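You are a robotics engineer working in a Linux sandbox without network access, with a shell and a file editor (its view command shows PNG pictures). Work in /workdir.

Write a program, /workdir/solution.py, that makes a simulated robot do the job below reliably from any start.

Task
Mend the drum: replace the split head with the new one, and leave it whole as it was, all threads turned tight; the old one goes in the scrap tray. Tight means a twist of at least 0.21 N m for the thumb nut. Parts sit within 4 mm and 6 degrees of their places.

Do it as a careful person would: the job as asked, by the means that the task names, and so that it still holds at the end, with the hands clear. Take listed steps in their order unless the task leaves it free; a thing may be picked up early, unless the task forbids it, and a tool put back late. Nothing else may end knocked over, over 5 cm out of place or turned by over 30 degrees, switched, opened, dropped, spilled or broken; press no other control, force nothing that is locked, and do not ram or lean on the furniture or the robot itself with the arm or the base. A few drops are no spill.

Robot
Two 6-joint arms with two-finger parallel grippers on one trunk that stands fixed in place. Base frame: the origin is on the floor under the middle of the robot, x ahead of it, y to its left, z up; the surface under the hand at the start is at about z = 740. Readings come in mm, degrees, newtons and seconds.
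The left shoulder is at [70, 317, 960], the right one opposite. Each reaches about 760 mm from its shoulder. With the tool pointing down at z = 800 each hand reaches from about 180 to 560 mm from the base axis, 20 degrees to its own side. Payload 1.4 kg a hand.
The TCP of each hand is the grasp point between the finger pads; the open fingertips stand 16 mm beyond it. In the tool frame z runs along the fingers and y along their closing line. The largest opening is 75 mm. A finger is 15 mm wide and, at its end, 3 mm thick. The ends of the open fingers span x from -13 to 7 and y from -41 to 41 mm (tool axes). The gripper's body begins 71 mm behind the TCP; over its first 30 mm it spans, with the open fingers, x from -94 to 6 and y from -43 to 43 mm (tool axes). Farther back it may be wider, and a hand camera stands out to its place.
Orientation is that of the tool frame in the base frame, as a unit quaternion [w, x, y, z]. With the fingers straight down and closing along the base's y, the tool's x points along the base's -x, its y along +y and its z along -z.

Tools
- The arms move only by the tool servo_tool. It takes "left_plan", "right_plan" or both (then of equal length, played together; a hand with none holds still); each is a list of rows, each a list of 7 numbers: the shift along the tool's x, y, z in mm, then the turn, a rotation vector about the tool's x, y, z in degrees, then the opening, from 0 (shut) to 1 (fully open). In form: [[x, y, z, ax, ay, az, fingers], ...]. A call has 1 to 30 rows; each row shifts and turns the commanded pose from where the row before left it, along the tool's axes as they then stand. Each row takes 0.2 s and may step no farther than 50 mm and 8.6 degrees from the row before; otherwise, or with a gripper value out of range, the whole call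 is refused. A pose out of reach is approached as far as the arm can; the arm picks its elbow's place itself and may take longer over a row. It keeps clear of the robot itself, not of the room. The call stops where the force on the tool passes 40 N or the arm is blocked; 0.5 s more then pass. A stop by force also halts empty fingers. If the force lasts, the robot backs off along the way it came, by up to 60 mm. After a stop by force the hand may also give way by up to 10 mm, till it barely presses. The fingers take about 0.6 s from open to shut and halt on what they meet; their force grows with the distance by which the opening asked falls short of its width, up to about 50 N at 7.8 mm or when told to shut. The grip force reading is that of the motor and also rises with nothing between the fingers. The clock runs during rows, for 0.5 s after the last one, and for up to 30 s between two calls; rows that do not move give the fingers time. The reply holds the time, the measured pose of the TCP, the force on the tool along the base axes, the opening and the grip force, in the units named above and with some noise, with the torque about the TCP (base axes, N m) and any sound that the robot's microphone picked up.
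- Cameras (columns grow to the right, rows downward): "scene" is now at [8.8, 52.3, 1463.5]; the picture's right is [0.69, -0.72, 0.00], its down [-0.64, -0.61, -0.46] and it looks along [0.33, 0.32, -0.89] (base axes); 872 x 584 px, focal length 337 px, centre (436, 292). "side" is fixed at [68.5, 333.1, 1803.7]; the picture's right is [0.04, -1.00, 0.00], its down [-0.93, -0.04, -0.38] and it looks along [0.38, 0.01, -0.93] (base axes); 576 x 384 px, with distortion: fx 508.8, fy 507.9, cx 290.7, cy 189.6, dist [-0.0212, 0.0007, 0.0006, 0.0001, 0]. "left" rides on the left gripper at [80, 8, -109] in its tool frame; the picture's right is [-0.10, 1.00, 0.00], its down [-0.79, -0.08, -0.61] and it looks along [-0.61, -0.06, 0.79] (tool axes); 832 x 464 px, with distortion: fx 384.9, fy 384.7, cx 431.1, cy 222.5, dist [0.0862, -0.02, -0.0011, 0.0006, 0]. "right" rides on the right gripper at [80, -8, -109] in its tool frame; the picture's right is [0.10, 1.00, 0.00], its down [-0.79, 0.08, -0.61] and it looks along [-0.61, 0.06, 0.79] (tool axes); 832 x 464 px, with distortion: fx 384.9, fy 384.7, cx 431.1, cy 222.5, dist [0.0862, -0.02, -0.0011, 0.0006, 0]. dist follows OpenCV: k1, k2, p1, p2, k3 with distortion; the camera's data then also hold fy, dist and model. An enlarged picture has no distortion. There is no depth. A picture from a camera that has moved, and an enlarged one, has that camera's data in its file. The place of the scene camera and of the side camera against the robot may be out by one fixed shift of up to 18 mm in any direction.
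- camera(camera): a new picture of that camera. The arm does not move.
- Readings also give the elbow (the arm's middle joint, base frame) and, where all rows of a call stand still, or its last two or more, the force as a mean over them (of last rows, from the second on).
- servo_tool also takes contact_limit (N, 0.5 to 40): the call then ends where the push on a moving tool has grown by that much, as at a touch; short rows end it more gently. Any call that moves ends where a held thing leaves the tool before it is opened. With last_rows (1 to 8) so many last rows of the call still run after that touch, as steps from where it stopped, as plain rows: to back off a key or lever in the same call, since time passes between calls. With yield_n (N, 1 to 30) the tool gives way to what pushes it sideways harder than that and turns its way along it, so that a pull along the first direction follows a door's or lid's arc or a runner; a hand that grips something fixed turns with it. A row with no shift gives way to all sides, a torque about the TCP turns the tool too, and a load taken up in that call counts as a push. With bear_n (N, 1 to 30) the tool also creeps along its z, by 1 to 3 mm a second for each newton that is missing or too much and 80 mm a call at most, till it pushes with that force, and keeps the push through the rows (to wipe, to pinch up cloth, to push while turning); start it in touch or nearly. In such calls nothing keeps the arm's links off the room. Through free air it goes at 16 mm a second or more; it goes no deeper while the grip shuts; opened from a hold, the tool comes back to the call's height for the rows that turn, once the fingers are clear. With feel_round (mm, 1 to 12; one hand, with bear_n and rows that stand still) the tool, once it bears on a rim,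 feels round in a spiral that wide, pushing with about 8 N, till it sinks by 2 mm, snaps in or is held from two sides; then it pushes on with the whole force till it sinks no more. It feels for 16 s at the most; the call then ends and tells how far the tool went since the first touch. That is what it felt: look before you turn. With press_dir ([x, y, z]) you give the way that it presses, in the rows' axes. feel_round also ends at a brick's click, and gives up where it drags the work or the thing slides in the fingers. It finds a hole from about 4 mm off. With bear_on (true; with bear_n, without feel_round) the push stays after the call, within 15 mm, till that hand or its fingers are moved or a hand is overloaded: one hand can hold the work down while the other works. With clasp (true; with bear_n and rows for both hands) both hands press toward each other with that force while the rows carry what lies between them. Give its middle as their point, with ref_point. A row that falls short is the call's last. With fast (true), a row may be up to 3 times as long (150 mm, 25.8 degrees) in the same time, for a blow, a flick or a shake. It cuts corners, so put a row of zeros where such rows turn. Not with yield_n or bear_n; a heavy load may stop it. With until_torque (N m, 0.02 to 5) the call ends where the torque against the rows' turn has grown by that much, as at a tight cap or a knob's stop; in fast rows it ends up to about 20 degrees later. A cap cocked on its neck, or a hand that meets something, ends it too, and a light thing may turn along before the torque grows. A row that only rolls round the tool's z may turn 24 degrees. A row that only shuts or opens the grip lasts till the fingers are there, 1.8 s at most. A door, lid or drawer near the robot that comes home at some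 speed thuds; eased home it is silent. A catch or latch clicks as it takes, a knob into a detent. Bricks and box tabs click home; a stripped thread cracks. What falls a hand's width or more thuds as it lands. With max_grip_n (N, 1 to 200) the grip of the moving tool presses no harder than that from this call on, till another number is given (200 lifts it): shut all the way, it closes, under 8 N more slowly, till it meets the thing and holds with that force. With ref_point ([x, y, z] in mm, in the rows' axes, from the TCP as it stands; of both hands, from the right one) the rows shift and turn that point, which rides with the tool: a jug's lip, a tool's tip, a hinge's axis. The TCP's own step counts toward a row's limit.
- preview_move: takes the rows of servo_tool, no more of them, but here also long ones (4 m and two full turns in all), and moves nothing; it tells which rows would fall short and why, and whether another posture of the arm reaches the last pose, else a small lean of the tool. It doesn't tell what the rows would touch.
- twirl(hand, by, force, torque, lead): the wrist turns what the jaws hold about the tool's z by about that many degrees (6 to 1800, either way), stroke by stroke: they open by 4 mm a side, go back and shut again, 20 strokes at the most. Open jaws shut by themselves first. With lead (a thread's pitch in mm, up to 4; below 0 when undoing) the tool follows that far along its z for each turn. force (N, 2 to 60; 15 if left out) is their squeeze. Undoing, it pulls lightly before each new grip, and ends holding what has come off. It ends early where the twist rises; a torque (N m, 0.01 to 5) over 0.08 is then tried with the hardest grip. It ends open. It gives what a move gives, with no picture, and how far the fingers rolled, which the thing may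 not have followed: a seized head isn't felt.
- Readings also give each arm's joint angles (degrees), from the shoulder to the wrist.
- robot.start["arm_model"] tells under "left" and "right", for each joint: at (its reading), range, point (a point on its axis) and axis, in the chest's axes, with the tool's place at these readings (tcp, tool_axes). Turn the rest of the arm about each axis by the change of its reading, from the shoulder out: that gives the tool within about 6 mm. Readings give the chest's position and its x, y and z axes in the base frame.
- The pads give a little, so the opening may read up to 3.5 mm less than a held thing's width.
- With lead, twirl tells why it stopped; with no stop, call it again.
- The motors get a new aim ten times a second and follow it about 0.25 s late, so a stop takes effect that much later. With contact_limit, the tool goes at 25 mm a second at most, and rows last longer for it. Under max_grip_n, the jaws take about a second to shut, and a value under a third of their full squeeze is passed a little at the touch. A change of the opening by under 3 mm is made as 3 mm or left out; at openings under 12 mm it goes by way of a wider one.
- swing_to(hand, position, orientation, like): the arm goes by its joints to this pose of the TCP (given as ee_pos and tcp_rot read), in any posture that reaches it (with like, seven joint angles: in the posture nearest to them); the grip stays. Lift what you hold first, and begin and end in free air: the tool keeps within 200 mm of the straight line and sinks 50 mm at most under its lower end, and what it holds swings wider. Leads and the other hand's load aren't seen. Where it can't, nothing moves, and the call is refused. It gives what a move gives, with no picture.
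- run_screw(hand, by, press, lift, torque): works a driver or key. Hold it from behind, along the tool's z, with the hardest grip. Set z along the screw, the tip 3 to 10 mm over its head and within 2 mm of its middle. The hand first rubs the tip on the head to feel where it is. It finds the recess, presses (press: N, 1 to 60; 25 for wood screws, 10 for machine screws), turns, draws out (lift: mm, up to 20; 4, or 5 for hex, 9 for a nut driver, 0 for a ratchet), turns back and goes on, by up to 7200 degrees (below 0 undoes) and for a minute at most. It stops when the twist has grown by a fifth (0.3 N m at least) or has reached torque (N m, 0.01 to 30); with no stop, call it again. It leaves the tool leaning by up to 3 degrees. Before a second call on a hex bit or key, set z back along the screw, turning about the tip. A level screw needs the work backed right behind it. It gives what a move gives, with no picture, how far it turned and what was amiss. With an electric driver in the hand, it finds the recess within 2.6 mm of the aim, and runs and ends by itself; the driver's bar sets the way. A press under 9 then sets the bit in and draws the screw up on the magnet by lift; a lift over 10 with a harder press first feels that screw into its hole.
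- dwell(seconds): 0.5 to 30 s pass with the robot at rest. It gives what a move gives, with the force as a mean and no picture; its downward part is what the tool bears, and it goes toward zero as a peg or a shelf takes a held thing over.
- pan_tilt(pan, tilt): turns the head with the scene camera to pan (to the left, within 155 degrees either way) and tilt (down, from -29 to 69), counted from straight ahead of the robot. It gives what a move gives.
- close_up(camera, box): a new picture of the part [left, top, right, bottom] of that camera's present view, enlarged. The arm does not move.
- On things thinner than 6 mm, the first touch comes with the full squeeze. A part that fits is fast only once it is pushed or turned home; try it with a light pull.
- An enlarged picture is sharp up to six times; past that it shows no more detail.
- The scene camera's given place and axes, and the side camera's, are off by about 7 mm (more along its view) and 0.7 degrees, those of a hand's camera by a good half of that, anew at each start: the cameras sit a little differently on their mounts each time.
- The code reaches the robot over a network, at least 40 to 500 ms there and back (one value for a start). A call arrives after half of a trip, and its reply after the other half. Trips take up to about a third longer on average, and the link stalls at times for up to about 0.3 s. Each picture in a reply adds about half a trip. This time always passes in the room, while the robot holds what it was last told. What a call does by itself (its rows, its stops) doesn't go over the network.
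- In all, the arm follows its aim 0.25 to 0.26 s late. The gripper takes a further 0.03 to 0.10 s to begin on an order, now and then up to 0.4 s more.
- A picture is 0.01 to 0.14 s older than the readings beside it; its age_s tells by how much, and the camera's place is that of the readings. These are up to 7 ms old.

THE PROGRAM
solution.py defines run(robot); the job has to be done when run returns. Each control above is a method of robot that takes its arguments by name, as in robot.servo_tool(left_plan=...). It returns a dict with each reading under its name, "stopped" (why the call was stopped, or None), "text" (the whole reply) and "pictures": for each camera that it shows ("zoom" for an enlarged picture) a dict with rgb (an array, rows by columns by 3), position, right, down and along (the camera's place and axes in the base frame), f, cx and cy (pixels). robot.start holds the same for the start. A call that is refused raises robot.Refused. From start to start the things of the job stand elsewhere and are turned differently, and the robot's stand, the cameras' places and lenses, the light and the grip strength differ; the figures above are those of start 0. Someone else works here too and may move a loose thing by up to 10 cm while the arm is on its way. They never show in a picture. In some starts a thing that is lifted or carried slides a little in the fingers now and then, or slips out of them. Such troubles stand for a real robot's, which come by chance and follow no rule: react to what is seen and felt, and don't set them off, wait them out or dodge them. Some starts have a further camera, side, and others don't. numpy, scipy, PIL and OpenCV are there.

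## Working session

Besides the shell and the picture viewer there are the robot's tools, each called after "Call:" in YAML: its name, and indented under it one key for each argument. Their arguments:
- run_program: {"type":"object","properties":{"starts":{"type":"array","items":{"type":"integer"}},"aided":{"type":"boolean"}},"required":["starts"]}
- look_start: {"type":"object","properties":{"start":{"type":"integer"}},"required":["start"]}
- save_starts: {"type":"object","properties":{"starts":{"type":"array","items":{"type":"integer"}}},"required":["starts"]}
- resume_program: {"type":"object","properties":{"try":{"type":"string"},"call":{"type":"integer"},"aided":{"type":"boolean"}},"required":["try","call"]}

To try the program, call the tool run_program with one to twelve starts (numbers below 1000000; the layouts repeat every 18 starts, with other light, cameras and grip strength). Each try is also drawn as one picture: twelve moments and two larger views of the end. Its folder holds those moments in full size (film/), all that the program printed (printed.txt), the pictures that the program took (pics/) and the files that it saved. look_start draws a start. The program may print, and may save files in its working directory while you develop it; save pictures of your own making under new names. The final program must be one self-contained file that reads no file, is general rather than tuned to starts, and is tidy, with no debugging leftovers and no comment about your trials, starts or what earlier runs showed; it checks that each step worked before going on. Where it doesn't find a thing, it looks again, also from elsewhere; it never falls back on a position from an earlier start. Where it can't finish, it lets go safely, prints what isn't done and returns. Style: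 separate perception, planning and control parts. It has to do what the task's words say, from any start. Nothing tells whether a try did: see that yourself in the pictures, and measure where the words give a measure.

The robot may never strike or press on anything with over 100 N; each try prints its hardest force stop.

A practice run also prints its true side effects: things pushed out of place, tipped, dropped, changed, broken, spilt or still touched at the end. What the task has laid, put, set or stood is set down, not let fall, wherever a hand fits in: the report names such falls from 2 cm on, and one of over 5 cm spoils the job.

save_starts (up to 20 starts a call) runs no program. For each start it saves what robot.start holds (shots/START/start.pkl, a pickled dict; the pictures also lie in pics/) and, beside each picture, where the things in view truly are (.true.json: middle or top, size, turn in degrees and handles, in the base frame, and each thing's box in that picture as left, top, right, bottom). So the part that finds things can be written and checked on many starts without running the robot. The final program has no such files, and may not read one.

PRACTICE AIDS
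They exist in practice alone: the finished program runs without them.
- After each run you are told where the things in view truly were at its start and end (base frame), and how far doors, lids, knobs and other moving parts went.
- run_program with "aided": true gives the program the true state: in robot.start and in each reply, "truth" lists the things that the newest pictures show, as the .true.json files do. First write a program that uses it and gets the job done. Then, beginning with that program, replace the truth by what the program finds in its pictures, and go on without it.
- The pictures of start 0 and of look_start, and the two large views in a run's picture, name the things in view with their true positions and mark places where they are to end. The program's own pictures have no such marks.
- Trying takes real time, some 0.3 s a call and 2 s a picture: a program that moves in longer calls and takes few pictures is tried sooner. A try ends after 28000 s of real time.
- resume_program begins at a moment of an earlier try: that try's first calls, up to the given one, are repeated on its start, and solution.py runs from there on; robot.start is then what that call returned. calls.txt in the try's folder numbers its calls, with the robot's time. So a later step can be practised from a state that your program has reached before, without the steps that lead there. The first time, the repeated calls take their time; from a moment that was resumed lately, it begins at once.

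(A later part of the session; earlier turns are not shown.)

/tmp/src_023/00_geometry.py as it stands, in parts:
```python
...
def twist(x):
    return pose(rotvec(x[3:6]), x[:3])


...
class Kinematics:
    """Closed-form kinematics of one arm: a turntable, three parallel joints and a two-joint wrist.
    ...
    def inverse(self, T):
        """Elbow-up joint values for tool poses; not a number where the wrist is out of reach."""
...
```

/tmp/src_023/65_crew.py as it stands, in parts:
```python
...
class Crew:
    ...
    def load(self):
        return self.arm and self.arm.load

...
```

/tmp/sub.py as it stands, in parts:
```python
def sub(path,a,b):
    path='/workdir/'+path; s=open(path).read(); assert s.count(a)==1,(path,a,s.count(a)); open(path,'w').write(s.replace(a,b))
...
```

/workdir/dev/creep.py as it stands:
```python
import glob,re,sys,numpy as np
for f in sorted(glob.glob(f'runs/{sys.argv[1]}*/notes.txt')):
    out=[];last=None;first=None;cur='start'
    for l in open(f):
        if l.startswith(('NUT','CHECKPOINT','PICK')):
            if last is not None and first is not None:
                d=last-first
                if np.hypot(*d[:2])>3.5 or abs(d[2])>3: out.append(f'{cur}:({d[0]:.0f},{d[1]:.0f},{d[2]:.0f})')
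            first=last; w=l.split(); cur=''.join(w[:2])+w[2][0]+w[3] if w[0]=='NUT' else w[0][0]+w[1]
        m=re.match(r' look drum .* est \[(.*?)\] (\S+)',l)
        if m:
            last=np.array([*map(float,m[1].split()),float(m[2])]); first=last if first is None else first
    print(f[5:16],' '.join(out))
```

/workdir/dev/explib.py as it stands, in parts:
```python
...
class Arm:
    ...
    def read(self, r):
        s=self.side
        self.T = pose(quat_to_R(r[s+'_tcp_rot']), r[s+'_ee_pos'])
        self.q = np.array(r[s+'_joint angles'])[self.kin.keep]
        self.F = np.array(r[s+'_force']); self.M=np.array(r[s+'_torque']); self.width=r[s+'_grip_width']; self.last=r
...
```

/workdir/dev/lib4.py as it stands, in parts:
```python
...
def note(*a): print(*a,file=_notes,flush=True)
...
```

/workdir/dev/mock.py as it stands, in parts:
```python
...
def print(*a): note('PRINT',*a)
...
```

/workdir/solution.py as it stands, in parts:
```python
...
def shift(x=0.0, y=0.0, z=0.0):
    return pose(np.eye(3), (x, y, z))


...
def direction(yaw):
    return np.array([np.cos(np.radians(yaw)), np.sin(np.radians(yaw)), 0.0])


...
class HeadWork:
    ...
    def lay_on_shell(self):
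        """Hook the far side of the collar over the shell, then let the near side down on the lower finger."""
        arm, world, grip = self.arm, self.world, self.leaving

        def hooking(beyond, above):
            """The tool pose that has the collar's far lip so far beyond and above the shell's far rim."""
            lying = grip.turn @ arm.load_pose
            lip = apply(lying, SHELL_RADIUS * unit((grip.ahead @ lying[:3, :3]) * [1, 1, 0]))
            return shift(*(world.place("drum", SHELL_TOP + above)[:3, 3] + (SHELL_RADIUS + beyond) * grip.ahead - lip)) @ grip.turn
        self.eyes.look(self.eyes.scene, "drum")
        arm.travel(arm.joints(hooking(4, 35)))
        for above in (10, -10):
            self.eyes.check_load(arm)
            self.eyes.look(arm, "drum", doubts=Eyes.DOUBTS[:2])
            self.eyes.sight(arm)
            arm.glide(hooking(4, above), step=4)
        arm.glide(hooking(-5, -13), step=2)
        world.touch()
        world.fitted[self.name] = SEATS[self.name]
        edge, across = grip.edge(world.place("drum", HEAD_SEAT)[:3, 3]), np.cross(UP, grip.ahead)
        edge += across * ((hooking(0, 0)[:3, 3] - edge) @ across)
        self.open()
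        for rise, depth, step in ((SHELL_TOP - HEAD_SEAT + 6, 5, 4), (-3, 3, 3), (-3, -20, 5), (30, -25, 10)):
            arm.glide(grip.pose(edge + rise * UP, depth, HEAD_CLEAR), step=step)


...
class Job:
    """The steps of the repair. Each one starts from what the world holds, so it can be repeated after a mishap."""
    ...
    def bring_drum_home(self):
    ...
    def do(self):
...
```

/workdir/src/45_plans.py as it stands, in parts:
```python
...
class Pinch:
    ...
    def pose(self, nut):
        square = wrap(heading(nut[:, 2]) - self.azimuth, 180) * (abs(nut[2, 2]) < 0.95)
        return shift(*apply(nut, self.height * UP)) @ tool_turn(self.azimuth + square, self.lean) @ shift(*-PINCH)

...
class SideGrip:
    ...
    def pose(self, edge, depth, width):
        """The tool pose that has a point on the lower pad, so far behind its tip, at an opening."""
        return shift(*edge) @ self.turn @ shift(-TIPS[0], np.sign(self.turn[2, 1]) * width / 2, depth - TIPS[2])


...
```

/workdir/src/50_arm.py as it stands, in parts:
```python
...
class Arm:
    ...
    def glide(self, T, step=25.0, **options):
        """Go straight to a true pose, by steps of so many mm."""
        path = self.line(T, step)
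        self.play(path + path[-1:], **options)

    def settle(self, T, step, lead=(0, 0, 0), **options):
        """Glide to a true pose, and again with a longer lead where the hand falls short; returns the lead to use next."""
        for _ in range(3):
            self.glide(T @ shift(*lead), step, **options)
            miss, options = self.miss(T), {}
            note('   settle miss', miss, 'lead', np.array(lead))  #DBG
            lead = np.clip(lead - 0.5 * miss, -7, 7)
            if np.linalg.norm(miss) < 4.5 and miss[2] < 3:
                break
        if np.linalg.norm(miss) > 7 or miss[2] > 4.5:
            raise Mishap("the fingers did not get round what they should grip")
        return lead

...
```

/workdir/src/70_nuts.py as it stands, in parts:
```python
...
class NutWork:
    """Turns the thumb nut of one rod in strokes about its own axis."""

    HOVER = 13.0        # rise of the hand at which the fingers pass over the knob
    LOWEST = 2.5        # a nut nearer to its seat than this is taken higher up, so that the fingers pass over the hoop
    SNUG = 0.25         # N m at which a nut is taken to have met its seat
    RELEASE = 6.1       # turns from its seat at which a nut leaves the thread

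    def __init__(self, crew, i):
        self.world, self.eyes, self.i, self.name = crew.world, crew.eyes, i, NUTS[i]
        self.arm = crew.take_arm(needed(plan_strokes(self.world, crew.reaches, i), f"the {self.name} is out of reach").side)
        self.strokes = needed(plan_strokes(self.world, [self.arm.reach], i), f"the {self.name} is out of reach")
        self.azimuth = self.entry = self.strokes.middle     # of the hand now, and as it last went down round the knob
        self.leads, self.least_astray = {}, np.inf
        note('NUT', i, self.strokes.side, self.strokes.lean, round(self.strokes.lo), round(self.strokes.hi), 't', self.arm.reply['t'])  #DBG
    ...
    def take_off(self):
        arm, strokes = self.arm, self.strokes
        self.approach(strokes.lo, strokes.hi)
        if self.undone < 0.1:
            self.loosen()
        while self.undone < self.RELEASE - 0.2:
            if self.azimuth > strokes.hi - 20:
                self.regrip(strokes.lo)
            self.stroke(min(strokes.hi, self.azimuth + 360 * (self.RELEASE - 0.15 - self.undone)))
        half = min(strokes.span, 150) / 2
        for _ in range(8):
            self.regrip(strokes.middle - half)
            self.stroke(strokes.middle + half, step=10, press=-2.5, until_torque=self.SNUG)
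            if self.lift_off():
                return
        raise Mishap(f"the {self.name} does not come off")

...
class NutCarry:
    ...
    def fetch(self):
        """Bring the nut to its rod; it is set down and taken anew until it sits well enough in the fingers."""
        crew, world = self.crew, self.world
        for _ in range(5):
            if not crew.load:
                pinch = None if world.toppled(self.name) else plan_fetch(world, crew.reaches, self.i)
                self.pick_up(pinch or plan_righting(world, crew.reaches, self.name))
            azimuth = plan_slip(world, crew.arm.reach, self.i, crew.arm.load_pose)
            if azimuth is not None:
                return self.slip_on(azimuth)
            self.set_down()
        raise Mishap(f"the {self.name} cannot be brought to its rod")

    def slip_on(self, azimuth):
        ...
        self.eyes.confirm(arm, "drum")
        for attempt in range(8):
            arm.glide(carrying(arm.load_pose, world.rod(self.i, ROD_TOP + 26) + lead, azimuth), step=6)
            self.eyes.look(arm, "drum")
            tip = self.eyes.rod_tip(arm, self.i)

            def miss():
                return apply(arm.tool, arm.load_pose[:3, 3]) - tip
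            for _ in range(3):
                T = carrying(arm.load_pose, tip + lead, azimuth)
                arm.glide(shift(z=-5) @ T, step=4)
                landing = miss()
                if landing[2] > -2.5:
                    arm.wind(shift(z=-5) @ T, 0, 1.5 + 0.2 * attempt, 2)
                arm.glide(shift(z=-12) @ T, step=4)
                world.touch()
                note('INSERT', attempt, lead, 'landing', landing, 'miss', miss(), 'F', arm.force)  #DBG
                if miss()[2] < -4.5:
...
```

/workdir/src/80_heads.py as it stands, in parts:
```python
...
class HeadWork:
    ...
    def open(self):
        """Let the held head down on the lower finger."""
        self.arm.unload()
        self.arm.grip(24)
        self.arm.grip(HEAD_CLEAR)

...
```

```bash
cd /workdir && cat dev/off.py | head -20; cat > dev/cmd.py <<'EOF'
# commanded against measured joints: cmd.py run side a b
import sys,pickle
exec(open('/workdir/dev/off.py').read())
np.set_printoptions(precision=2,suppress=True,linewidth=200)
L=pickle.load(open(sys.argv[1]+'/log.pkl','rb')); side=sys.argv[2]; a,b=int(sys.argv[3]),int(sys.argv[4])
kin=Kinematics(L[0][2],side)
def P(r): return pose(Rotation.from_quat(np.roll(r[side+'_tcp_rot'],-1)).as_matrix(),r[side+'_ee_pos'])
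C=P(L[0][2]); qp=kin.inverse(C); cp=qp
for n,(name,kw,r) in enumerate(L):
    if name=='swing_to' and kw['hand']==side: C=pose(Rotation.from_quat(np.roll(kw['orientation'],-1)).as_matrix(),kw['position'])
    elif name=='servo_tool' and side+'_plan' in kw:
        for row in kw[side+'_plan']: C=C@twist(np.array(row[:6]))
        if r['stopped']: C=P(r)
    else: continue
    q=kin.inverse(P(r)); c=kin.inverse(C)
    if a<=n<=b: print(n,len(kw.get(side+'_plan',[])),'q',q.round(0),'dc',(c-cp).round(1),'dq',(q-qp).round(1),'c-q',(c-q).round(2),'z %.1f'%P(r)[2,3])
    qp,cp=q,c
EOF
python3 dev/cmd.py runs/024_start44 left 100 128; grep travel runs/024_start44/notes.txt | tail -3
```

```text
import pickle,sys,glob,time,os
def note(*a): pass
exec(''.join(open(f).read() for f in sorted(glob.glob('/workdir/src/*.py'))))
np.set_printoptions(precision=1, suppress=True, linewidth=220)
START=pickle.load(open('/workdir/shots/0/start.pkl','rb'))
def maps():
    if os.path.exists('/workdir/dev/maps.pkl'): return pickle.load(open('/workdir/dev/maps.pkl','rb'))
    out={}
    for f in sorted(glob.glob('/workdir/runs/01[34]_start*/scene.pkl')):
        data,t=pickle.load(open(f,'rb'))[0]; t=t['things'] if isinstance(t,dict) else t
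        pic=head_picture(data); D=find_drum(pic,pic.pose); col=Colours(pic,pic.pose,D); H=find_new_head(pic,pic.pose,col,D); Tr=find_tray(pic,pic.pose,col)
        if H is None: H=upright(686,167,771); continue
        rt=[(D,118,105),(H,100,47)]; w,l=map_table(pic,pic.pose,col,rt); b=table_outline(w)
        for d2,_ in pickle.load(open(f,'rb'))[1:]:
            p2=head_picture(d2); w|=b&map_table(p2,p2.pose,Colours(p2,p2.pose,D),rt)[0]
        c=[x for x in t if x['name']=='drum hoop'][0]['centre']
        out[int(f.split('start')[1].split('/')[0])%18]=(D,H,Tr,w,l,np.r_[np.array(c[:2])-D[:2,3],0])
    pickle.dump(out,open('/workdir/dev/maps.pkl','wb')); return out
100 18 q [-39.  58. -43.  61.  31. -69.] dc [ -13.7   -1.4    1.    -0.8   67.7 -136.4] dq [ -13.3   -1.1    1.5   -0.7   66.1 -136.6] c-q [-0.1   0.19  0.71 -0.73  1.11  0.37] z 859.0
101 3 q [-39.  58. -45.  63.  32. -69.] dc [-0.1  0.1 -2.6  3.   0.2 -0.8] dq [ 0.  -0.  -1.5  1.8  0.7  0.1] c-q [-0.25  0.33 -0.42  0.4   0.59 -0.55] z 866.2
102 8 q [-25.  58. -44.  63. -35.  67.] dc [ 13.9   0.4  -0.5   0.3 -67.9 137.2] dq [ 13.2  -0.3   0.1   0.1 -66.8 136. ] c-q [ 0.41  1.08 -1.09  0.67 -0.45  0.62] z 871.1
104 3 q [-25.  58. -42.  61. -35.  67.] dc [ 0.   0.3  3.3 -3.1 -0.   0. ] dq [ 0.1  0.4  2.4 -2.5 -0.1  0.2] c-q [ 0.35  0.98 -0.26 -0.01 -0.4   0.44] z 857.0
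105 18 q [-39.  57. -41.  60.  31. -69.] dc [ -13.9   -1.     0.7   -0.8   67.8 -136.6] dq [ -13.5   -0.8    0.8   -1.    66.3 -135.7] c-q [-0.1   0.77 -0.34  0.2   1.07 -0.49] z 857.0
106 3 q [-39.  57. -45.  63.  31. -68.] dc [ 0.5 -2.1 -2.1  2.4 -0.8  1.1] dq [ 0.2 -0.1 -4.   3.4  0.1  0.5] c-q [ 0.18 -1.17  1.59 -0.82  0.14  0.15] z 876.5
107 8 q [-25.  59. -47.  65. -35.  67.] dc [ 13.4   2.7  -1.9   1.6 -66.9 135.4] dq [ 13.3   1.7  -1.8   1.6 -66.2 135.1] c-q [ 0.31 -0.15  1.45 -0.82 -0.56  0.45] z 872.4
109 3 q [-25.  60. -45.  63. -35.  67.] dc [ 0.   0.6  2.7 -2.8 -0.   0.1] dq [-0.   0.8  1.5 -1.8  0.   0.4] c-q [ 0.36 -0.32  2.56 -1.82 -0.59  0.11] z 858.6
110 18 q [-39.  58. -42.  61.  31. -69.] dc [ -13.9   -1.3    1.    -0.8   67.8 -136.6] dq [ -13.4   -1.7    2.9   -2.    66.1 -136.8] c-q [-0.16  0.16  0.59 -0.57  1.12  0.33] z 857.3
111 3 q [-39.  58. -46.  64.  32. -70.] dc [-0.   0.2 -3.2  3.4  0.1 -0.7] dq [-0.   0.1 -3.2  3.1  0.7 -0.4] c-q [-0.15  0.27  0.58 -0.27  0.51 -0.05] z 871.1
112 8 q [-25.  59. -46.  64. -35.  67.] dc [ 13.9   0.4  -0.4   0.2 -67.9 137.3] dq [ 13.4   0.4  -0.5   0.4 -66.8 137. ] c-q [ 0.34  0.28  0.6  -0.47 -0.58  0.22] z 872.4
114 3 q [-25.  59. -44.  62. -35.  67.] dc [ 0.1  0.4  3.1 -3.  -0.   0.1] dq [-0.   0.2  2.5 -2.8 -0.  -0.1] c-q [ 0.46  0.48  1.2  -0.69 -0.61  0.43] z 859.5
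115 18 q [-39.  58. -42.  61.  31. -69.] dc [ -13.8   -0.9    0.1   -0.3   67.7 -136.5] dq [ -13.3   -1.     1.2   -0.8   66.  -136. ] c-q [-0.07  0.57  0.08 -0.21  1.11 -0.05] z 859.5
116 3 q [-39.  57. -45.  63.  32. -69.] dc [-0.1 -1.8 -2.2  2.5  0.  -0.2] dq [ 0.1 -0.4 -2.2  2.5  0.8  0.1] c-q [-0.23 -0.83  0.07 -0.19  0.38 -0.32] z 873.1
117 8 q [-25.  59. -47.  65. -35.  67.] dc [ 13.8   2.4  -1.3   1.1 -67.8 136.6] dq [ 13.3   1.5  -2.4   1.8 -66.7 136. ] c-q [ 0.34  0.04  1.09 -0.89 -0.67  0.3 ] z 872.6
119 3 q [-25.  59. -42.  61. -35.  67.] dc [ 0.1  0.   4.  -3.5 -0.   0.1] dq [ 0.1  0.4  4.5 -3.8 -0.   0.2] c-q [ 0.28 -0.32  0.57 -0.58 -0.65  0.22] z 849.0
120 2 q [-25.  59. -47.  64. -35.  67.] dc [-0.5  0.5 -3.4  2.5  0.  -0.8] dq [-0.2  0.1 -4.1  2.5 -0.1 -0.1] c-q [-0.    0.11  1.18 -0.59 -0.56 -0.49] z 867.2
121 2 q [-25.  59. -44.  62. -35.  67.] dc [ 0.  -2.2  3.7 -2.6 -0.   0.7] dq [-0.1 -0.   2.2 -1.3 -0.1  0.1] c-q [ 0.12 -2.06  2.66 -1.86 -0.42  0.15] z 857.6
122 18 q [-39.  59. -44.  62.  31. -70.] dc [ -13.4    1.    -0.3   -0.4   67.7 -136.4] dq [ -13.3   -0.7    0.7   -0.5   65.8 -136.8] c-q [ 0.02 -0.34  1.71 -1.76  1.51  0.53] z 856.5
123 3 q [-39.  58. -45.  64.  32. -70.] dc [-0.1  0.1 -3.4  3.8  0.2 -1. ] dq [-0.2 -0.3 -1.6  2.1  1.4 -0.3] c-q [ 0.06  0.06 -0.14 -0.09  0.29 -0.08] z 866.6
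124 8 q [-25.  59. -47.  65. -35.  67.] dc [ 13.9   0.4  -0.4   0.2 -67.9 137.3] dq [ 13.5   0.4  -1.6   0.9 -67.  136.8] c-q [ 0.46  0.07  1.12 -0.76 -0.67  0.49] z 873.5
126 3 q [-25.  59. -41.  61. -35.  67.] dc [ 0.2  0.   3.8 -3.3 -0.1  0.2] dq [ 0.3 -0.1  5.4 -4.4  0.1  0.4] c-q [ 0.3   0.17 -0.45  0.28 -0.81  0.33] z 849.8
127 2 q [-25.  59. -45.  63. -35.  67.] dc [-0.5  0.6 -3.5  2.5  0.  -0.8] dq [-0.3 -0.1 -3.1  2.2 -0.3 -0.2] c-q [ 0.06  0.79 -0.89  0.56 -0.51 -0.23] z 864.7
128 2 q [-25.  59. -45.  63. -35.  68.] dc [ 0.5 -1.6  2.2 -1.7 -0.   0.7] dq [ 0.3  0.2 -0.6  0.3 -0.1  0.7] c-q [ 0.22 -1.03  1.96 -1.47 -0.39 -0.17] z 866.0
   travel l miss [ 0.01 -0.28  0.35 -0.   -0.21  0.3 ] fr [0.18 0.78 0.75 0.52 0.36 0.33] sag [ 0.06  0.04 -0.05  0.07 -0.06  0.11]
   travel l miss [-0.12  0.13 -0.25  0.05  0.08 -0.  ] fr [0.19 0.8  0.79 0.53 0.37 0.33] sag [ 0.05  0.05 -0.07  0.08 -0.05  0.11]
   travel l miss [-0.1  -0.19  0.52 -0.19 -0.09 -0.23] fr [0.19 0.78 0.71 0.5  0.36 0.33] sag [ 0.05  0.03 -0.02  0.06 -0.06  0.11]
```

```bash
cd /workdir && cat > /tmp/settle.py <<'EOF'
import glob,re,numpy as np,sys
np.set_printoptions(precision=2,suppress=True,linewidth=200)
def vec(s): return np.array([float(x) for x in s.split()])
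seqs=[]
for f in sorted(glob.glob('/workdir/runs/02[34]*/notes.txt')):
    cur=[];lean=None
    for l in open(f):
        if l.startswith('NUT'): lean=int(l.split()[3])
        if l.startswith(('PICK','CHECKPOINT')): lean=-1
        m=re.match(r'   settle miss \[(.*?)\] lead \[(.*?)\]',l)
        if m: cur.append((vec(m[1]),vec(m[2])))
        elif cur: seqs.append((lean,cur,f[14:25])); cur=[]
for L in sorted({s[0] for s in seqs}):
    S=[s for s in seqs if s[0]==L]
    print('lean',L,len(S),'tries',np.bincount([len(s[1]) for s in S]),'first miss sd',np.std([s[1][0][0] for s in S],0),'mean',np.mean([s[1][0][0] for s in S],0))
    P=[(s[1][0][0],s[1][1][0]) for s in S if len(s[1])>1]
    if P:
        r=np.array([(a@b)/(a@a) for a,b in P]); low=np.array([a[2]>0 for a,b in P])
        print('   ratio when too deep',np.sort(r[low]).round(1)); print('   ratio when short',np.sort(r[~low]).round(1))
EOF
python3 /tmp/settle.py
```

```text
lean -1 52 tries [ 0 51  0  1] first miss sd [1.66 1.1  1.14] mean [-0.28  0.25 -0.49]
   ratio when too deep []
   ratio when short [-0.3]
lean 0 757 tries [  0 742  13   2] first miss sd [0.93 0.89 1.32] mean [ 0.11 -0.11  0.09]
   ratio when too deep [-0.6 -0.4 -0.4 -0.3 -0.3 -0.3 -0.2  0.   0.4  0.4  0.6  0.7]
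   ratio when short [-0.3 -0.1  0.5]
lean 8 50 tries [ 0 44  6] first miss sd [1.   0.9  2.01] mean [-0.01  0.06  0.08]
   ratio when too deep [-0.3 -0.   0.2  0.4  0.6  0.6]
   ratio when short []
lean 16 34 tries [ 0 27  4  3] first miss sd [1.25 1.01 2.48] mean [ 0.28 -0.26  0.41]
   ratio when too deep [-1.  -0.9 -0.8 -0.5 -0.3]
   ratio when short [-1.  -0.6]
lean 24 2 tries [0 1 1] first miss sd [1.59 1.17 2.85] mean [0.06 0.13 1.3 ]
   ratio when too deep [-0.3]
   ratio when short []
lean 30 13 tries [ 0 11  1  1] first miss sd [1.75 1.03 2.12] mean [0.3  0.38 0.34]
   ratio when too deep [-1.2  0.1]
   ratio when short []
lean 36 353 tries [  0 306  34  13] first miss sd [2.07 1.33 2.01] mean [ 0.09 -0.12  0.03]
   ratio when too deep [-0.9 -0.9 -0.9 -0.8 -0.6 -0.6 -0.5 -0.4 -0.4 -0.4 -0.3 -0.3 -0.3 -0.1 -0.1 -0.1  0.1  0.1  0.2  0.2  0.3  0.4  0.4  0.5  0.6  0.7]
   ratio when short [-1.3 -1.2 -0.9 -0.9 -0.7 -0.6 -0.6 -0.6 -0.5 -0.5 -0.5 -0.4 -0.3 -0.3 -0.2 -0.1  0.1  0.1  0.2  0.5  0.5]
```

```bash
cd /workdir && cat > /tmp/e3.py <<'EOF'
exec(open('/tmp/sub.py').read())
sub('src/70_nuts.py','RELEASE = 6.1 ','RELEASE = 6.0 ')
sub('src/70_nuts.py','self.RELEASE - 0.2:','self.RELEASE - 0.17:')
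sub('src/70_nuts.py','self.RELEASE - 0.15 - self.undone','self.RELEASE - 0.1 - self.undone')
sub('src/70_nuts.py','min(strokes.span, 150) / 2','min(strokes.span, 120) / 2')
sub('src/50_arm.py','''        for _ in range(3):
            self.glide(T @ shift(*lead), step, **options)''','''        for _ in range(5):
            self.glide(T @ shift(*lead), step, **options)''')
sub('src/50_arm.py','lead - 0.5 * miss, -7, 7','lead - 0.3 * miss, -7, 7')
EOF
python3 /tmp/e3.py; cat > dev/x_provoke.py <<'EOF'

PULL=(-5,-13)
def main(robot):
    global PULL
    h=int(abs(robot.start['left_force'][0]*10)+abs(robot.start['right_force'][1]*10)+abs(robot.start['left_force'][2]*10)+0.5)
    if h%3==0: PULL=(8,-7)
    job=Job(robot); note('PROVOKE',h%3)
    if h%3==1:
        def astray():
            E=job.world.estimator; E.x[E.slots['home']]=E.x[E.slots['drum']]+np.r_[-job.world.astray()[:2,3]/2*0+27*direction(37*h)[:2],12*(-1)**(h//3)]
            job.bring_drum_home()
        job.steps[-2]=(job.steps[-2][0],astray)
    job.do()
EOF
bash build.sh dev/lib4.py dev/x_provoke.py; sed -i 's/arm.glide(hooking(-5, -13), step=2)/arm.glide(hooking(*PULL), step=2)/' solution.py; grep -c "PULL" solution.py
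```

```text
4
```

Call:
run_program:
  starts: [36,38,39,44,47,55,58,59,63,66,67,69]
  aided: true

```text
start 36: the program ran to its end; ended at 1874 s after 1032 calls; force stops 0; side effects: none; picture: runs/025_start36/film.png
truly, at the start (base frame, mm): new head middle [545.0, 660.0, 779.0], turned -63.0 degrees; drum hoop middle [390.0, 350.0, 821.0], turned -90.0 degrees; thumb nut middle [460.0, 280.0, 831.0], turned -90.0 degrees; thumb nut middle [460.0, 420.0, 831.0], turned -90.0 degrees; thumb nut middle [320.0, 420.0, 831.0], turned -90.0 degrees; thumb nut middle [320.0, 280.0, 831.0], turned -90.0 degrees; split head middle [390.0, 350.0, 809.0], turned -90.0 degrees; scrap tray top [451.0, 56.0, 744.0], turned -92.0 degrees; scrap tray middle [451.0, 56.0, 755.0], turned -92.0 degrees; small drum shell middle [390.0, 350.0, 783.0], turned -90.0 degrees
truly, at the end (base frame, mm): new head middle [387.0, 350.0, 809.0], turned -78.0 degrees; drum hoop middle [386.0, 350.0, 821.0], turned -93.0 degrees; thumb nut middle [453.0, 277.0, 830.0], turned 50.0 degrees; thumb nut middle [459.0, 417.0, 830.0], turned 22.0 degrees; thumb nut middle [319.0, 423.0, 830.0], turned 12.0 degrees; thumb nut middle [313.0, 284.0, 831.0], turned 146.0 degrees; split head middle [473.0, 82.0, 752.0], turned -134.0 degrees; scrap tray top [451.0, 57.0, 744.0], turned -92.0 degrees; small drum shell middle [386.0, 350.0, 783.0], turned -93.0 degrees
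The drum is mended.

start 38: the program ran to its end; ended at 2388 s after 1297 calls; force stops 0; side effects: none; picture: runs/025_start38/film.png
truly, at the start (base frame, mm): new head middle [409.0, 398.0, 779.0], turned -10.0 degrees; drum hoop middle [488.0, 64.0, 821.0], turned -45.0 degrees; thumb nut middle [587.0, 64.0, 831.0], turned -45.0 degrees; thumb nut middle [488.0, 163.0, 831.0], turned -45.0 degrees; thumb nut middle [389.0, 64.0, 831.0], turned -45.0 degrees; thumb nut middle [488.0, -35.0, 831.0], turned -45.0 degrees; split head middle [488.0, 64.0, 809.0], turned -45.0 degrees; scrap tray top [739.0, -88.0, 744.0], turned -42.0 degrees; small drum shell middle [488.0, 64.0, 783.0], turned -45.0 degrees; head rest middle [409.0, 398.0, 762.0], turned -10.0 degrees
truly, at the end (base frame, mm): new head middle [499.0, 77.0, 809.0], turned -46.0 degrees; drum hoop middle [500.0, 78.0, 821.0], turned -54.0 degrees; thumb nut middle [596.0, 62.0, 830.0], turned -141.0 degrees; thumb nut middle [513.0, 175.0, 831.0], turned -101.0 degrees; thumb nut middle [400.0, 92.0, 830.0], turned 138.0 degrees; thumb nut middle [483.0, -21.0, 830.0], turned 175.0 degrees; split head middle [772.0, -85.0, 752.0], turned -10.0 degrees; scrap tray top [739.0, -88.0, 744.0], turned -42.0 degrees; head rest middle [409.0, 398.0, 762.0], turned -10.0 degrees; harmonica middle [-202.0, -739.0, 860.0], turned 125.0 degrees
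Trying again: the fingers did not come free of the fourth nut
Trying again: stopped in row 13 (left hand): the held thing left the tool; the commanded pose is now the measured one
The drum is mended.

start 39: the program ran to its end; ended at 2225 s after 1165 calls; force stops 0; side effects: none; picture: runs/025_start39/film.png
truly, at the start (base frame, mm): new head middle [689.0, 92.0, 779.0], turned -117.0 degrees; drum hoop middle [417.0, 7.0, 821.0], turned -135.0 degrees; thumb nut middle [417.0, -92.0, 831.0], turned -135.0 degrees; thumb nut middle [516.0, 7.0, 831.0], turned -135.0 degrees; thumb nut middle [417.0, 106.0, 831.0], turned -135.0 degrees; thumb nut middle [318.0, 7.0, 831.0], turned -135.0 degrees; split head middle [417.0, 7.0, 809.0], turned -135.0 degrees; scrap tray top [243.0, -276.0, 744.0], turned -144.0 degrees; scrap tray middle [243.0, -276.0, 755.0], turned -144.0 degrees; small drum shell middle [417.0, 7.0, 783.0], turned -135.0 degrees; leaflet middle [737.0, -241.0, 873.0], turned -136.0 degrees
truly, at the end (base frame, mm): new head middle [430.0, 17.0, 809.0], turned 173.0 degrees; drum hoop middle [429.0, 17.0, 821.0], turned -127.0 degrees; thumb nut middle [444.0, -81.0, 830.0], turned 179.0 degrees; thumb nut middle [529.0, 30.0, 831.0], turned -120.0 degrees; thumb nut middle [418.0, 115.0, 830.0], turned 76.0 degrees; thumb nut middle [332.0, 4.0, 830.0], turned 85.0 degrees; split head middle [236.0, -304.0, 752.0], turned -139.0 degrees; scrap tray top [243.0, -276.0, 744.0], turned -144.0 degrees; scrap tray middle [243.0, -276.0, 755.0], turned -144.0 degrees
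Trying again: the fingers did not come free of the fourth nut
The drum is mended.

start 44: the program ran to its end; ended at 2117 s after 1146 calls; force stops 0; side effects: none; picture: runs/025_start44/film.png
truly, at the start (base frame, mm): new head middle [646.0, 100.0, 779.0], turned -155.0 degrees; drum hoop middle [417.0, 7.0, 821.0], turned -135.0 degrees; thumb nut middle [417.0, -92.0, 831.0], turned -135.0 degrees; thumb nut middle [516.0, 7.0, 831.0], turned -135.0 degrees; thumb nut middle [417.0, 106.0, 831.0], turned -135.0 degrees; thumb nut middle [318.0, 7.0, 831.0], turned -135.0 degrees; split head middle [417.0, 7.0, 809.0], turned -135.0 degrees; scrap tray top [273.0, -305.0, 744.0], turned -126.0 degrees; small drum shell middle [417.0, 7.0, 783.0], turned -135.0 degrees; scrap tray middle [273.0, -305.0, 755.0], turned -126.0 degrees
truly, at the end (base frame, mm): new head middle [422.0, 11.0, 809.0], turned 168.0 degrees; drum hoop middle [422.0, 11.0, 821.0], turned -138.0 degrees; thumb nut middle [419.0, -88.0, 830.0], turned 128.0 degrees; thumb nut middle [523.0, 6.0, 830.0], turned 136.0 degrees; thumb nut middle [429.0, 110.0, 831.0], turned 132.0 degrees; thumb nut middle [325.0, 16.0, 830.0], turned 63.0 degrees; split head middle [269.0, -329.0, 752.0], turned -167.0 degrees; scrap tray top [273.0, -304.0, 744.0], turned -126.0 degrees; scrap tray middle [273.0, -304.0, 755.0], turned -126.0 degrees
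Trying again: stopped in row 14 (left hand): the held thing left the tool; the commanded pose is now the measured one
The drum is mended.

start 47: the program ran to its end; ended at 2387 s after 1144 calls; force stops 0; side effects: none; picture: runs/025_start47/film.png
truly, at the start (base frame, mm): new head middle [694.0, 165.0, 779.0], turned -107.0 degrees; drum hoop middle [417.0, 7.0, 821.0], turned -135.0 degrees; thumb nut middle [417.0, -92.0, 831.0], turned -135.0 degrees; thumb nut middle [516.0, 7.0, 831.0], turned -135.0 degrees; thumb nut middle [417.0, 106.0, 831.0], turned -135.0 degrees; thumb nut middle [318.0, 7.0, 831.0], turned -135.0 degrees; split head middle [417.0, 7.0, 809.0], turned -135.0 degrees; scrap tray top [313.0, -302.0, 744.0], turned -128.0 degrees; small drum shell middle [417.0, 7.0, 783.0], turned -135.0 degrees; scrap tray middle [313.0, -302.0, 755.0], turned -128.0 degrees
truly, at the end (base frame, mm): new head middle [431.0, 12.0, 809.0], turned -151.0 degrees; drum hoop middle [430.0, 12.0, 821.0], turned -141.0 degrees; thumb nut middle [421.0, -87.0, 830.0], turned 129.0 degrees; thumb nut middle [530.0, 0.0, 830.0], turned 127.0 degrees; thumb nut middle [443.0, 110.0, 831.0], turned 102.0 degrees; thumb nut middle [333.0, 23.0, 830.0], turned 28.0 degrees; split head middle [312.0, -333.0, 752.0], turned -162.0 degrees; scrap tray top [313.0, -302.0, 744.0], turned -128.0 degrees; scrap tray middle [313.0, -302.0, 755.0], turned -128.0 degrees
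Trying again: the fingers did not come free of the first nut
The drum is mended.

start 55: the program ran to its end; ended at 2483 s after 1131 calls; force stops 0; side effects: none; picture: runs/025_start55/film.png
truly, at the start (base frame, mm): new head middle [609.0, 120.0, 779.0], turned -131.0 degrees; drum hoop middle [417.0, 7.0, 821.0], turned -135.0 degrees; thumb nut middle [417.0, -92.0, 831.0], turned -135.0 degrees; thumb nut middle [516.0, 7.0, 831.0], turned -135.0 degrees; thumb nut middle [417.0, 106.0, 831.0], turned -135.0 degrees; thumb nut middle [318.0, 7.0, 831.0], turned -135.0 degrees; split head middle [417.0, 7.0, 809.0], turned -135.0 degrees; scrap tray top [258.0, -286.0, 744.0], turned -137.0 degrees; small drum shell middle [417.0, 7.0, 783.0], turned -135.0 degrees; scrap tray middle [258.0, -286.0, 755.0], turned -137.0 degrees
truly, at the end (base frame, mm): new head middle [430.0, 5.0, 809.0], turned -157.0 degrees; drum hoop middle [430.0, 6.0, 821.0], turned -134.0 degrees; thumb nut middle [430.0, -93.0, 830.0], turned 28.0 degrees; thumb nut middle [528.0, 6.0, 830.0], turned 109.0 degrees; thumb nut middle [429.0, 105.0, 831.0], turned 134.0 degrees; thumb nut middle [330.0, 5.0, 830.0], turned 100.0 degrees; split head middle [253.0, -315.0, 752.0], turned -166.0 degrees; scrap tray top [258.0, -286.0, 744.0], turned -137.0 degrees; scrap tray middle [258.0, -286.0, 755.0], turned -137.0 degrees
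The drum is mended.

start 58: the program ran to its end; ended at 2137 s after 1190 calls; force stops 0; side effects: none; picture: runs/025_start58/film.png
truly, at the start (base frame, mm): new head middle [641.0, 64.0, 779.0], turned -154.0 degrees; drum hoop middle [382.0, -28.0, 821.0], turned -135.0 degrees; thumb nut middle [382.0, -127.0, 831.0], turned -135.0 degrees; thumb nut middle [481.0, -28.0, 831.0], turned -135.0 degrees; thumb nut middle [382.0, 71.0, 831.0], turned -135.0 degrees; thumb nut middle [283.0, -28.0, 831.0], turned -135.0 degrees; split head middle [382.0, -28.0, 809.0], turned -135.0 degrees; scrap tray top [262.0, -305.0, 744.0], turned -161.0 degrees; small drum shell middle [382.0, -28.0, 783.0], turned -135.0 degrees; scrap tray middle [262.0, -305.0, 755.0], turned -161.0 degrees
truly, at the end (base frame, mm): new head middle [384.0, -29.0, 809.0], turned 137.0 degrees; drum hoop middle [385.0, -30.0, 821.0], turned -134.0 degrees; thumb nut middle [386.0, -127.0, 830.0], turned -179.0 degrees; thumb nut middle [482.0, -26.0, 830.0], turned 60.0 degrees; thumb nut middle [381.0, 70.0, 830.0], turned -174.0 degrees; thumb nut middle [284.0, -31.0, 831.0], turned -121.0 degrees; split head middle [252.0, -334.0, 752.0], turned -136.0 degrees; scrap tray top [262.0, -305.0, 744.0], turned -161.0 degrees; scrap tray middle [262.0, -305.0, 755.0], turned -161.0 degrees
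Trying again: stopped in row 5 (left hand): the held thing left the tool; the commanded pose is now the measured one
Trying again: the hoop is not seen where it was
The drum is mended.

start 59: the program ran to its end; ended at 2229 s after 1179 calls; force stops 0; side effects: none; picture: runs/025_start59/film.png
truly, at the start (base frame, mm): new head middle [682.0, 12.0, 779.0], turned -157.0 degrees; drum hoop middle [346.0, -64.0, 821.0], turned -135.0 degrees; thumb nut middle [346.0, -163.0, 831.0], turned -135.0 degrees; thumb nut middle [445.0, -64.0, 831.0], turned -135.0 degrees; thumb nut middle [346.0, 35.0, 831.0], turned -135.0 degrees; thumb nut middle [247.0, -64.0, 831.0], turned -135.0 degrees; split head middle [346.0, -64.0, 809.0], turned -135.0 degrees; scrap tray top [295.0, -348.0, 744.0], turned -123.0 degrees; small drum shell middle [346.0, -64.0, 783.0], turned -135.0 degrees; scrap tray middle [295.0, -348.0, 755.0], turned -123.0 degrees; leaflet middle [672.0, -327.0, 873.0], turned -136.0 degrees
truly, at the end (base frame, mm): new head middle [353.0, -69.0, 809.0], turned 119.0 degrees; drum hoop middle [353.0, -69.0, 821.0], turned -43.0 degrees; thumb nut middle [355.0, -167.0, 830.0], turned -168.0 degrees; thumb nut middle [450.0, -64.0, 830.0], turned 31.0 degrees; thumb nut middle [347.0, 31.0, 830.0], turned 86.0 degrees; thumb nut middle [252.0, -71.0, 831.0], turned 172.0 degrees; split head middle [289.0, -375.0, 752.0], turned -126.0 degrees; scrap tray top [295.0, -348.0, 744.0], turned -123.0 degrees; scrap tray middle [295.0, -348.0, 755.0], turned -123.0 degrees
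Trying again: the new head is not seen where it was
Trying again: the new head is not seen where it was
Trying again: the new head is not seen where it was
Trying again: the hoop is not seen where it was
The drum is mended.

start 63: the program ran to its end; ended at 2392 s after 1148 calls; force stops 0; side effects: none; picture: runs/025_start63/film.png
truly, at the start (base frame, mm): new head middle [655.0, 129.0, 779.0], turned -139.0 degrees; drum hoop middle [417.0, 7.0, 821.0], turned -135.0 degrees; thumb nut middle [417.0, -92.0, 831.0], turned -135.0 degrees; thumb nut middle [516.0, 7.0, 831.0], turned -135.0 degrees; thumb nut middle [417.0, 106.0, 831.0], turned -135.0 degrees; thumb nut middle [318.0, 7.0, 831.0], turned -135.0 degrees; split head middle [417.0, 7.0, 809.0], turned -135.0 degrees; scrap tray top [264.0, -261.0, 744.0], turned -105.0 degrees; small drum shell middle [417.0, 7.0, 783.0], turned -135.0 degrees; scrap tray middle [264.0, -261.0, 755.0], turned -105.0 degrees
truly, at the end (base frame, mm): new head middle [411.0, 0.0, 809.0], turned -174.0 degrees; drum hoop middle [410.0, 0.0, 821.0], turned -127.0 degrees; thumb nut middle [426.0, -98.0, 830.0], turned -170.0 degrees; thumb nut middle [509.0, 14.0, 830.0], turned 125.0 degrees; thumb nut middle [397.0, 97.0, 831.0], turned 151.0 degrees; thumb nut middle [314.0, -15.0, 830.0], turned -10.0 degrees; split head middle [252.0, -285.0, 752.0], turned -180.0 degrees; scrap tray top [264.0, -261.0, 744.0], turned -105.0 degrees; scrap tray middle [264.0, -261.0, 755.0], turned -105.0 degrees
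The drum is mended.

start 66: the program ran to its end; ended at 1063 s after 586 calls; force stops 0; side effects: none; picture: runs/025_start66/film.png
truly, at the start (base frame, mm): new head middle [703.0, 87.0, 779.0], turned -151.0 degrees; drum hoop middle [417.0, 7.0, 821.0], turned -135.0 degrees; thumb nut middle [417.0, -92.0, 831.0], turned -135.0 degrees; thumb nut middle [516.0, 7.0, 831.0], turned -135.0 degrees; thumb nut middle [417.0, 106.0, 831.0], turned -135.0 degrees; thumb nut middle [318.0, 7.0, 831.0], turned -135.0 degrees; split head middle [417.0, 7.0, 809.0], turned -135.0 degrees; scrap tray top [247.0, -248.0, 744.0], turned -139.0 degrees; small drum shell middle [417.0, 7.0, 783.0], turned -135.0 degrees; scrap tray middle [247.0, -248.0, 755.0], turned -139.0 degrees; leaflet middle [592.0, -331.0, 873.0], turned -134.0 degrees
truly, at the end (base frame, mm): 
Trying again: the first nut is not seen where it was
Trying again: there is no place for the first nut
Trying again: there is no place for the first nut
Trying again: there is no place for the first nut
Trying again: there is no place for the first nut
Trying again: there is no place for the first nut
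Trying again: there is no place for the first nut
Stopped because there is no place for the first nut. Not done: put the thumb nuts back, tighten the thumb nuts, leave the drum in its place, check the drum.

start 67: the program ran to its end; ended at 2431 s after 1238 calls; force stops 0; side effects: none; picture: runs/025_start67/film.png
truly, at the start (base frame, mm): new head middle [722.0, 194.0, 779.0], turned -140.0 degrees; drum hoop middle [417.0, 7.0, 821.0], turned -135.0 degrees; thumb nut middle [417.0, -92.0, 831.0], turned -135.0 degrees; thumb nut middle [516.0, 7.0, 831.0], turned -135.0 degrees; thumb nut middle [417.0, 106.0, 831.0], turned -135.0 degrees; thumb nut middle [318.0, 7.0, 831.0], turned -135.0 degrees; split head middle [417.0, 7.0, 809.0], turned -135.0 degrees; scrap tray top [225.0, -284.0, 744.0], turned -132.0 degrees; small drum shell middle [417.0, 7.0, 783.0], turned -135.0 degrees; scrap tray middle [225.0, -284.0, 755.0], turned -132.0 degrees; leaflet middle [708.0, -251.0, 873.0], turned -131.0 degrees
truly, at the end (base frame, mm): new head middle [408.0, 6.0, 809.0], turned 160.0 degrees; drum hoop middle [408.0, 6.0, 821.0], turned -144.0 degrees; thumb nut middle [394.0, -93.0, 830.0], turned 130.0 degrees; thumb nut middle [507.0, -10.0, 830.0], turned 157.0 degrees; thumb nut middle [424.0, 103.0, 831.0], turned 42.0 degrees; thumb nut middle [311.0, 20.0, 830.0], turned 149.0 degrees; split head middle [231.0, -316.0, 752.0], turned -145.0 degrees; scrap tray top [225.0, -284.0, 744.0], turned -132.0 degrees; scrap tray middle [225.0, -284.0, 755.0], turned -132.0 degrees
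Trying again: the hoop does not go over the rods
Trying again: the fingers did not come free of the fourth nut
The drum is mended.

start 69: the program crashed; ended at 207 s after 104 calls; force stops 0; side effects: none; picture: runs/025_start69/film.png
truly, at the start (base frame, mm): new head middle [669.0, 97.0, 779.0], turned -127.0 degrees; drum hoop middle [417.0, 7.0, 821.0], turned -135.0 degrees; thumb nut middle [417.0, -92.0, 831.0], turned -135.0 degrees; thumb nut middle [516.0, 7.0, 831.0], turned -135.0 degrees; thumb nut middle [417.0, 106.0, 831.0], turned -135.0 degrees; thumb nut middle [318.0, 7.0, 831.0], turned -135.0 degrees; split head middle [417.0, 7.0, 809.0], turned -135.0 degrees; scrap tray top [249.0, -262.0, 744.0], turned -125.0 degrees; scrap tray middle [249.0, -262.0, 755.0], turned -125.0 degrees; small drum shell middle [417.0, 7.0, 783.0], turned -135.0 degrees
truly, at the end (base frame, mm): new head middle [669.0, 97.0, 779.0], turned -127.0 degrees; drum hoop middle [425.0, 15.0, 821.0], turned -142.0 degrees; thumb nut middle [412.0, -83.0, 831.0], turned -142.0 degrees; thumb nut middle [522.0, 4.0, 834.0], turned 38.0 degrees; thumb nut middle [436.0, 114.0, 831.0], turned -142.0 degrees; thumb nut middle [325.0, 28.0, 831.0], turned -142.0 degrees; split head middle [425.0, 15.0, 809.0], turned -142.0 degrees; scrap tray top [249.0, -262.0, 744.0], turned -125.0 degrees; small drum shell middle [424.0, 16.0, 783.0], turned -142.0 degrees; leaflet middle [734.0, -228.0, 873.0], turned -136.0 degrees; scrap tray middle [249.0, -262.0, 755.0], turned -125.0 degrees
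ing again: a pose is beyond the left arm's reach
  r = _umath_linalg.det(a, signature=signature)
Traceback (most recent call last):
  File "solution.py", line 3216, in run
    try: main(robot)
         ~~~~^^^^^^^
  File "solution.py", line 3233, in main
    job.do()
    ~~~~~~^^
  File "solution.py", line 3119, in do
    self.persist(self.steps[0][1])
    ~~~~~~~~~~~~^^^^^^^^^^^^^^^^^^
  File "solution.py", line 3092, in persist
    self.crew.recover()
    ~~~~~~~~~~~~~~~~~^^
  File "solution.py", line 2368, in recover
    self.find("drum")
    ~~~~~~~~~^^^^^^^^
  File "solution.py", line 2332, in find
    return any(self.eyes.look(viewer, name, self.eyes.view_of(viewer, name, margin))
  File "solution.py", line 2333, in <genexpr>
    for viewer in self.viewers(self.world.place(name, 40)[:3, 3])
                  ~~~~~~~~~~~~^^^^^^^^^^^^^^^^^^^^^^^^^^^^^^^^^^^
  File "solution.py", line 2321, in viewers
    self.park(self.arm)
    ~~~~~~~~~^^^^^^^^^^
  File "solution.py", line 2238, in park
    arm.travel(goal, rest=0)
    ~~~~~~~~~~^^^^^^^^^^^^^^
  File "solution.py", line 1967, in travel
    self._anchor()
    ~~~~~~~~~~~~^^
  File "solution.py", line 1904, in _anchor
    orientation=np.roll(Rotation.from_matrix(T[:3, :3]).as_quat(), 1).tolist())
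                        ~~~~~~~~~~~~~~~~~~~~^^^^^^^^^^^
  File "scipy/spatial/transform/_rotation.pyx", line 1159, in scipy.spatial.transform._rotation.Rotation.from_matrix
numpy.linalg.LinAlgError: SVD did not converge
```

```bash
cd /workdir; for s in 36 38 39 44 47 55 58 59 63 66 67 69; do echo == $s $(grep PROVOKE runs/025_start$s/notes.txt); grep "MISHAP\|astray\|NUDGE\|SLIDE" runs/025_start$s/notes.txt | cut -c1-190; done; python3 dev/creep.py 025 | cut -c1-220
```

```text
== 36 PROVOKE 2
astray [-2.51  3.23] -2.600616073563552
== 38 PROVOKE 2
MISHAP # 442 let_go < swing < regrip < take_off < remove_nuts | the fingers did not come free of the fourth nut
MISHAP # 506 _send < play < glide < hoist < take < remove_hoop | stopped in row 13 (left hand): the held thing left the tool; the commanded pose is now the measured one
astray [ 9.99 13.03] -8.792648036682227
== 39 PROVOKE 1
MISHAP # 741 let_go < swing < regrip < run_down < fit_nuts | the fingers did not come free of the fourth nut
astray [-22.63 -13.11] -11.955524055532502
SLIDE miss [ -5.63 -14.91  -0.74] [ 8.3 -6.3 -1.4]
astray [ -4.58 -21.55] 5.424090972026347
== 44 PROVOKE 0
MISHAP # 506 _send < play < glide < hoist < take < take_hoop < fit_hoop | stopped in row 14 (left hand): the held thing left the tool; the commanded pose is now the measured one
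astray [6.57 3.7 ] -2.8139411356451345
== 47 PROVOKE 0
MISHAP # 967 let_go < swing < regrip < draw_up < tighten < tighten_nuts | the fingers did not come free of the first nut
astray [14.61  4.64] -6.43916173534758
== 55 PROVOKE 1
astray [-26.78  10.84] -11.915640287171156
SLIDE miss [ 8.99 15.53 -2.8 ] [-9.1  3.7  1.8]
astray [-24.57   2.25] -3.7057015733083136
== 58 PROVOKE 2
MISHAP # 496 _send < play < travel < put_on < fit_hoop | stopped in row 5 (left hand): the held thing left the tool; the commanded pose is now the measured one
MISHAP # 519 confirm < enter < take < take_hoop < fit_hoop | the hoop is not seen where it was
astray [ 1.45 -0.28] 1.496995916710862
== 59 PROVOKE 2
MISHAP # 430 confirm < enter < take_from_rest < fit_new_head | the new head is not seen where it was
MISHAP # 458 confirm < enter < take_from_rest < fit_new_head | the new head is not seen where it was
MISHAP # 486 confirm < enter < take_from_rest < fit_new_head | the new head is not seen where it was
MISHAP # 547 confirm < enter < take < take_hoop < fit_hoop | the hoop is not seen where it was
astray [ 4.58 -4.39] 2.131495221871986
== 63 PROVOKE 1
astray [ 9.09 25.11] -12.12483599622824
SLIDE miss [-7.11 13.21 -0.51] [ 1.2  2.2 -0.1]
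astray [-2.64 16.97] 0.7994408670870907
== 66 PROVOKE 1
MISHAP # 537 confirm < pick_up < fetch < fit_nuts | the first nut is not seen where it was
MISHAP # 563 needed < set_down < fetch < fit_nuts | there is no place for the first nut
MISHAP # 566 needed < set_down < fetch < fit_nuts | there is no place for the first nut
MISHAP # 569 needed < set_down < fetch < fit_nuts | there is no place for the first nut
MISHAP # 572 needed < set_down < fetch < fit_nuts | there is no place for the first nut
MISHAP # 575 needed < set_down < fetch < fit_nuts | there is no place for the first nut
MISHAP # 578 needed < set_down < fetch < fit_nuts | there is no place for the first nut
== 67 PROVOKE 1
MISHAP # 577 put_on < fit_hoop | the hoop does not go over the rods
MISHAP # 890 let_go < swing < regrip < run_down < fit_nuts | the fingers did not come free of the fourth nut
astray [ -8.35 -25.58] 11.893633641338253
SLIDE miss [  1.13 -14.5   -0.43] [ 3.9 -6.  -1.9]
astray [-12.37 -15.47] 4.3071618443869735
== 69 PROVOKE 1
MISHAP # 102 play < swing < regrip < take_off < remove_nuts | a pose is beyond the left arm's reach
025_start36 C1:(13,-11,-1)
025_start38 C1:(6,-5,-0) C3:(1,2,3) C4:(1,2,-4) C5:(-0,-0,3) NUT0l36:(2,3,0) NUT1l0:(2,9,-3) NUT3r30:(4,-6,-3) NUT2l0:(2,4,-3)
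025_start39 C1:(-6,-2,0) NUT2r0:(6,-10,7) C2:(-5,-1,2) NUT0l0:(2,4,1) NUT1l0:(-14,-10,-13) NUT3r30:(5,0,6) Pthird:(4,-3,1) NUT3l36:(5,3,2) NUT1l0:(-7,1,-8) NUT0l0:(2,3,2) NUT3r36:(6,1,-5) C8:(6,15,13)
025_start44 C1:(12,-7,-0) NUT3r0:(2,-3,-1) NUT1l0:(3,3,1)
025_start47 C1:(-9,4,1) NUT0l36:(4,1,-2) NUT1l0:(1,6,3) NUT3r0:(4,-6,-4) NUT0l36:(4,3,1) NUT1l0:(1,5,2) NUT3r0:(4,-5,-3)
025_start55 C1:(4,-5,0) NUT2l0:(-6,-4,-4) NUT3r0:(7,-9,-8) NUT1l0:(7,14,9) NUT0l36:(4,1,1) C8:(1,-5,7)
025_start58 C1:(12,17,0) NUT2l0:(-3,-2,2)
025_start59 C1:(9,3,0) C3:(3,-2,1) NUT1l0:(4,2,2)
025_start63 C1:(6,-1,-0) NUT2l0:(-3,-2,-1) C8:(-14,-9,12)
025_start66 C1:(11,-4,-0)
025_start67 C1:(-6,0,0) NUT0l0:(2,4,2) NUT1l0:(-5,-4,-4) NUT3l36:(3,-2,0) C8:(-13,-1,-12)
025_start69 C1:(-6,15,-0)
```

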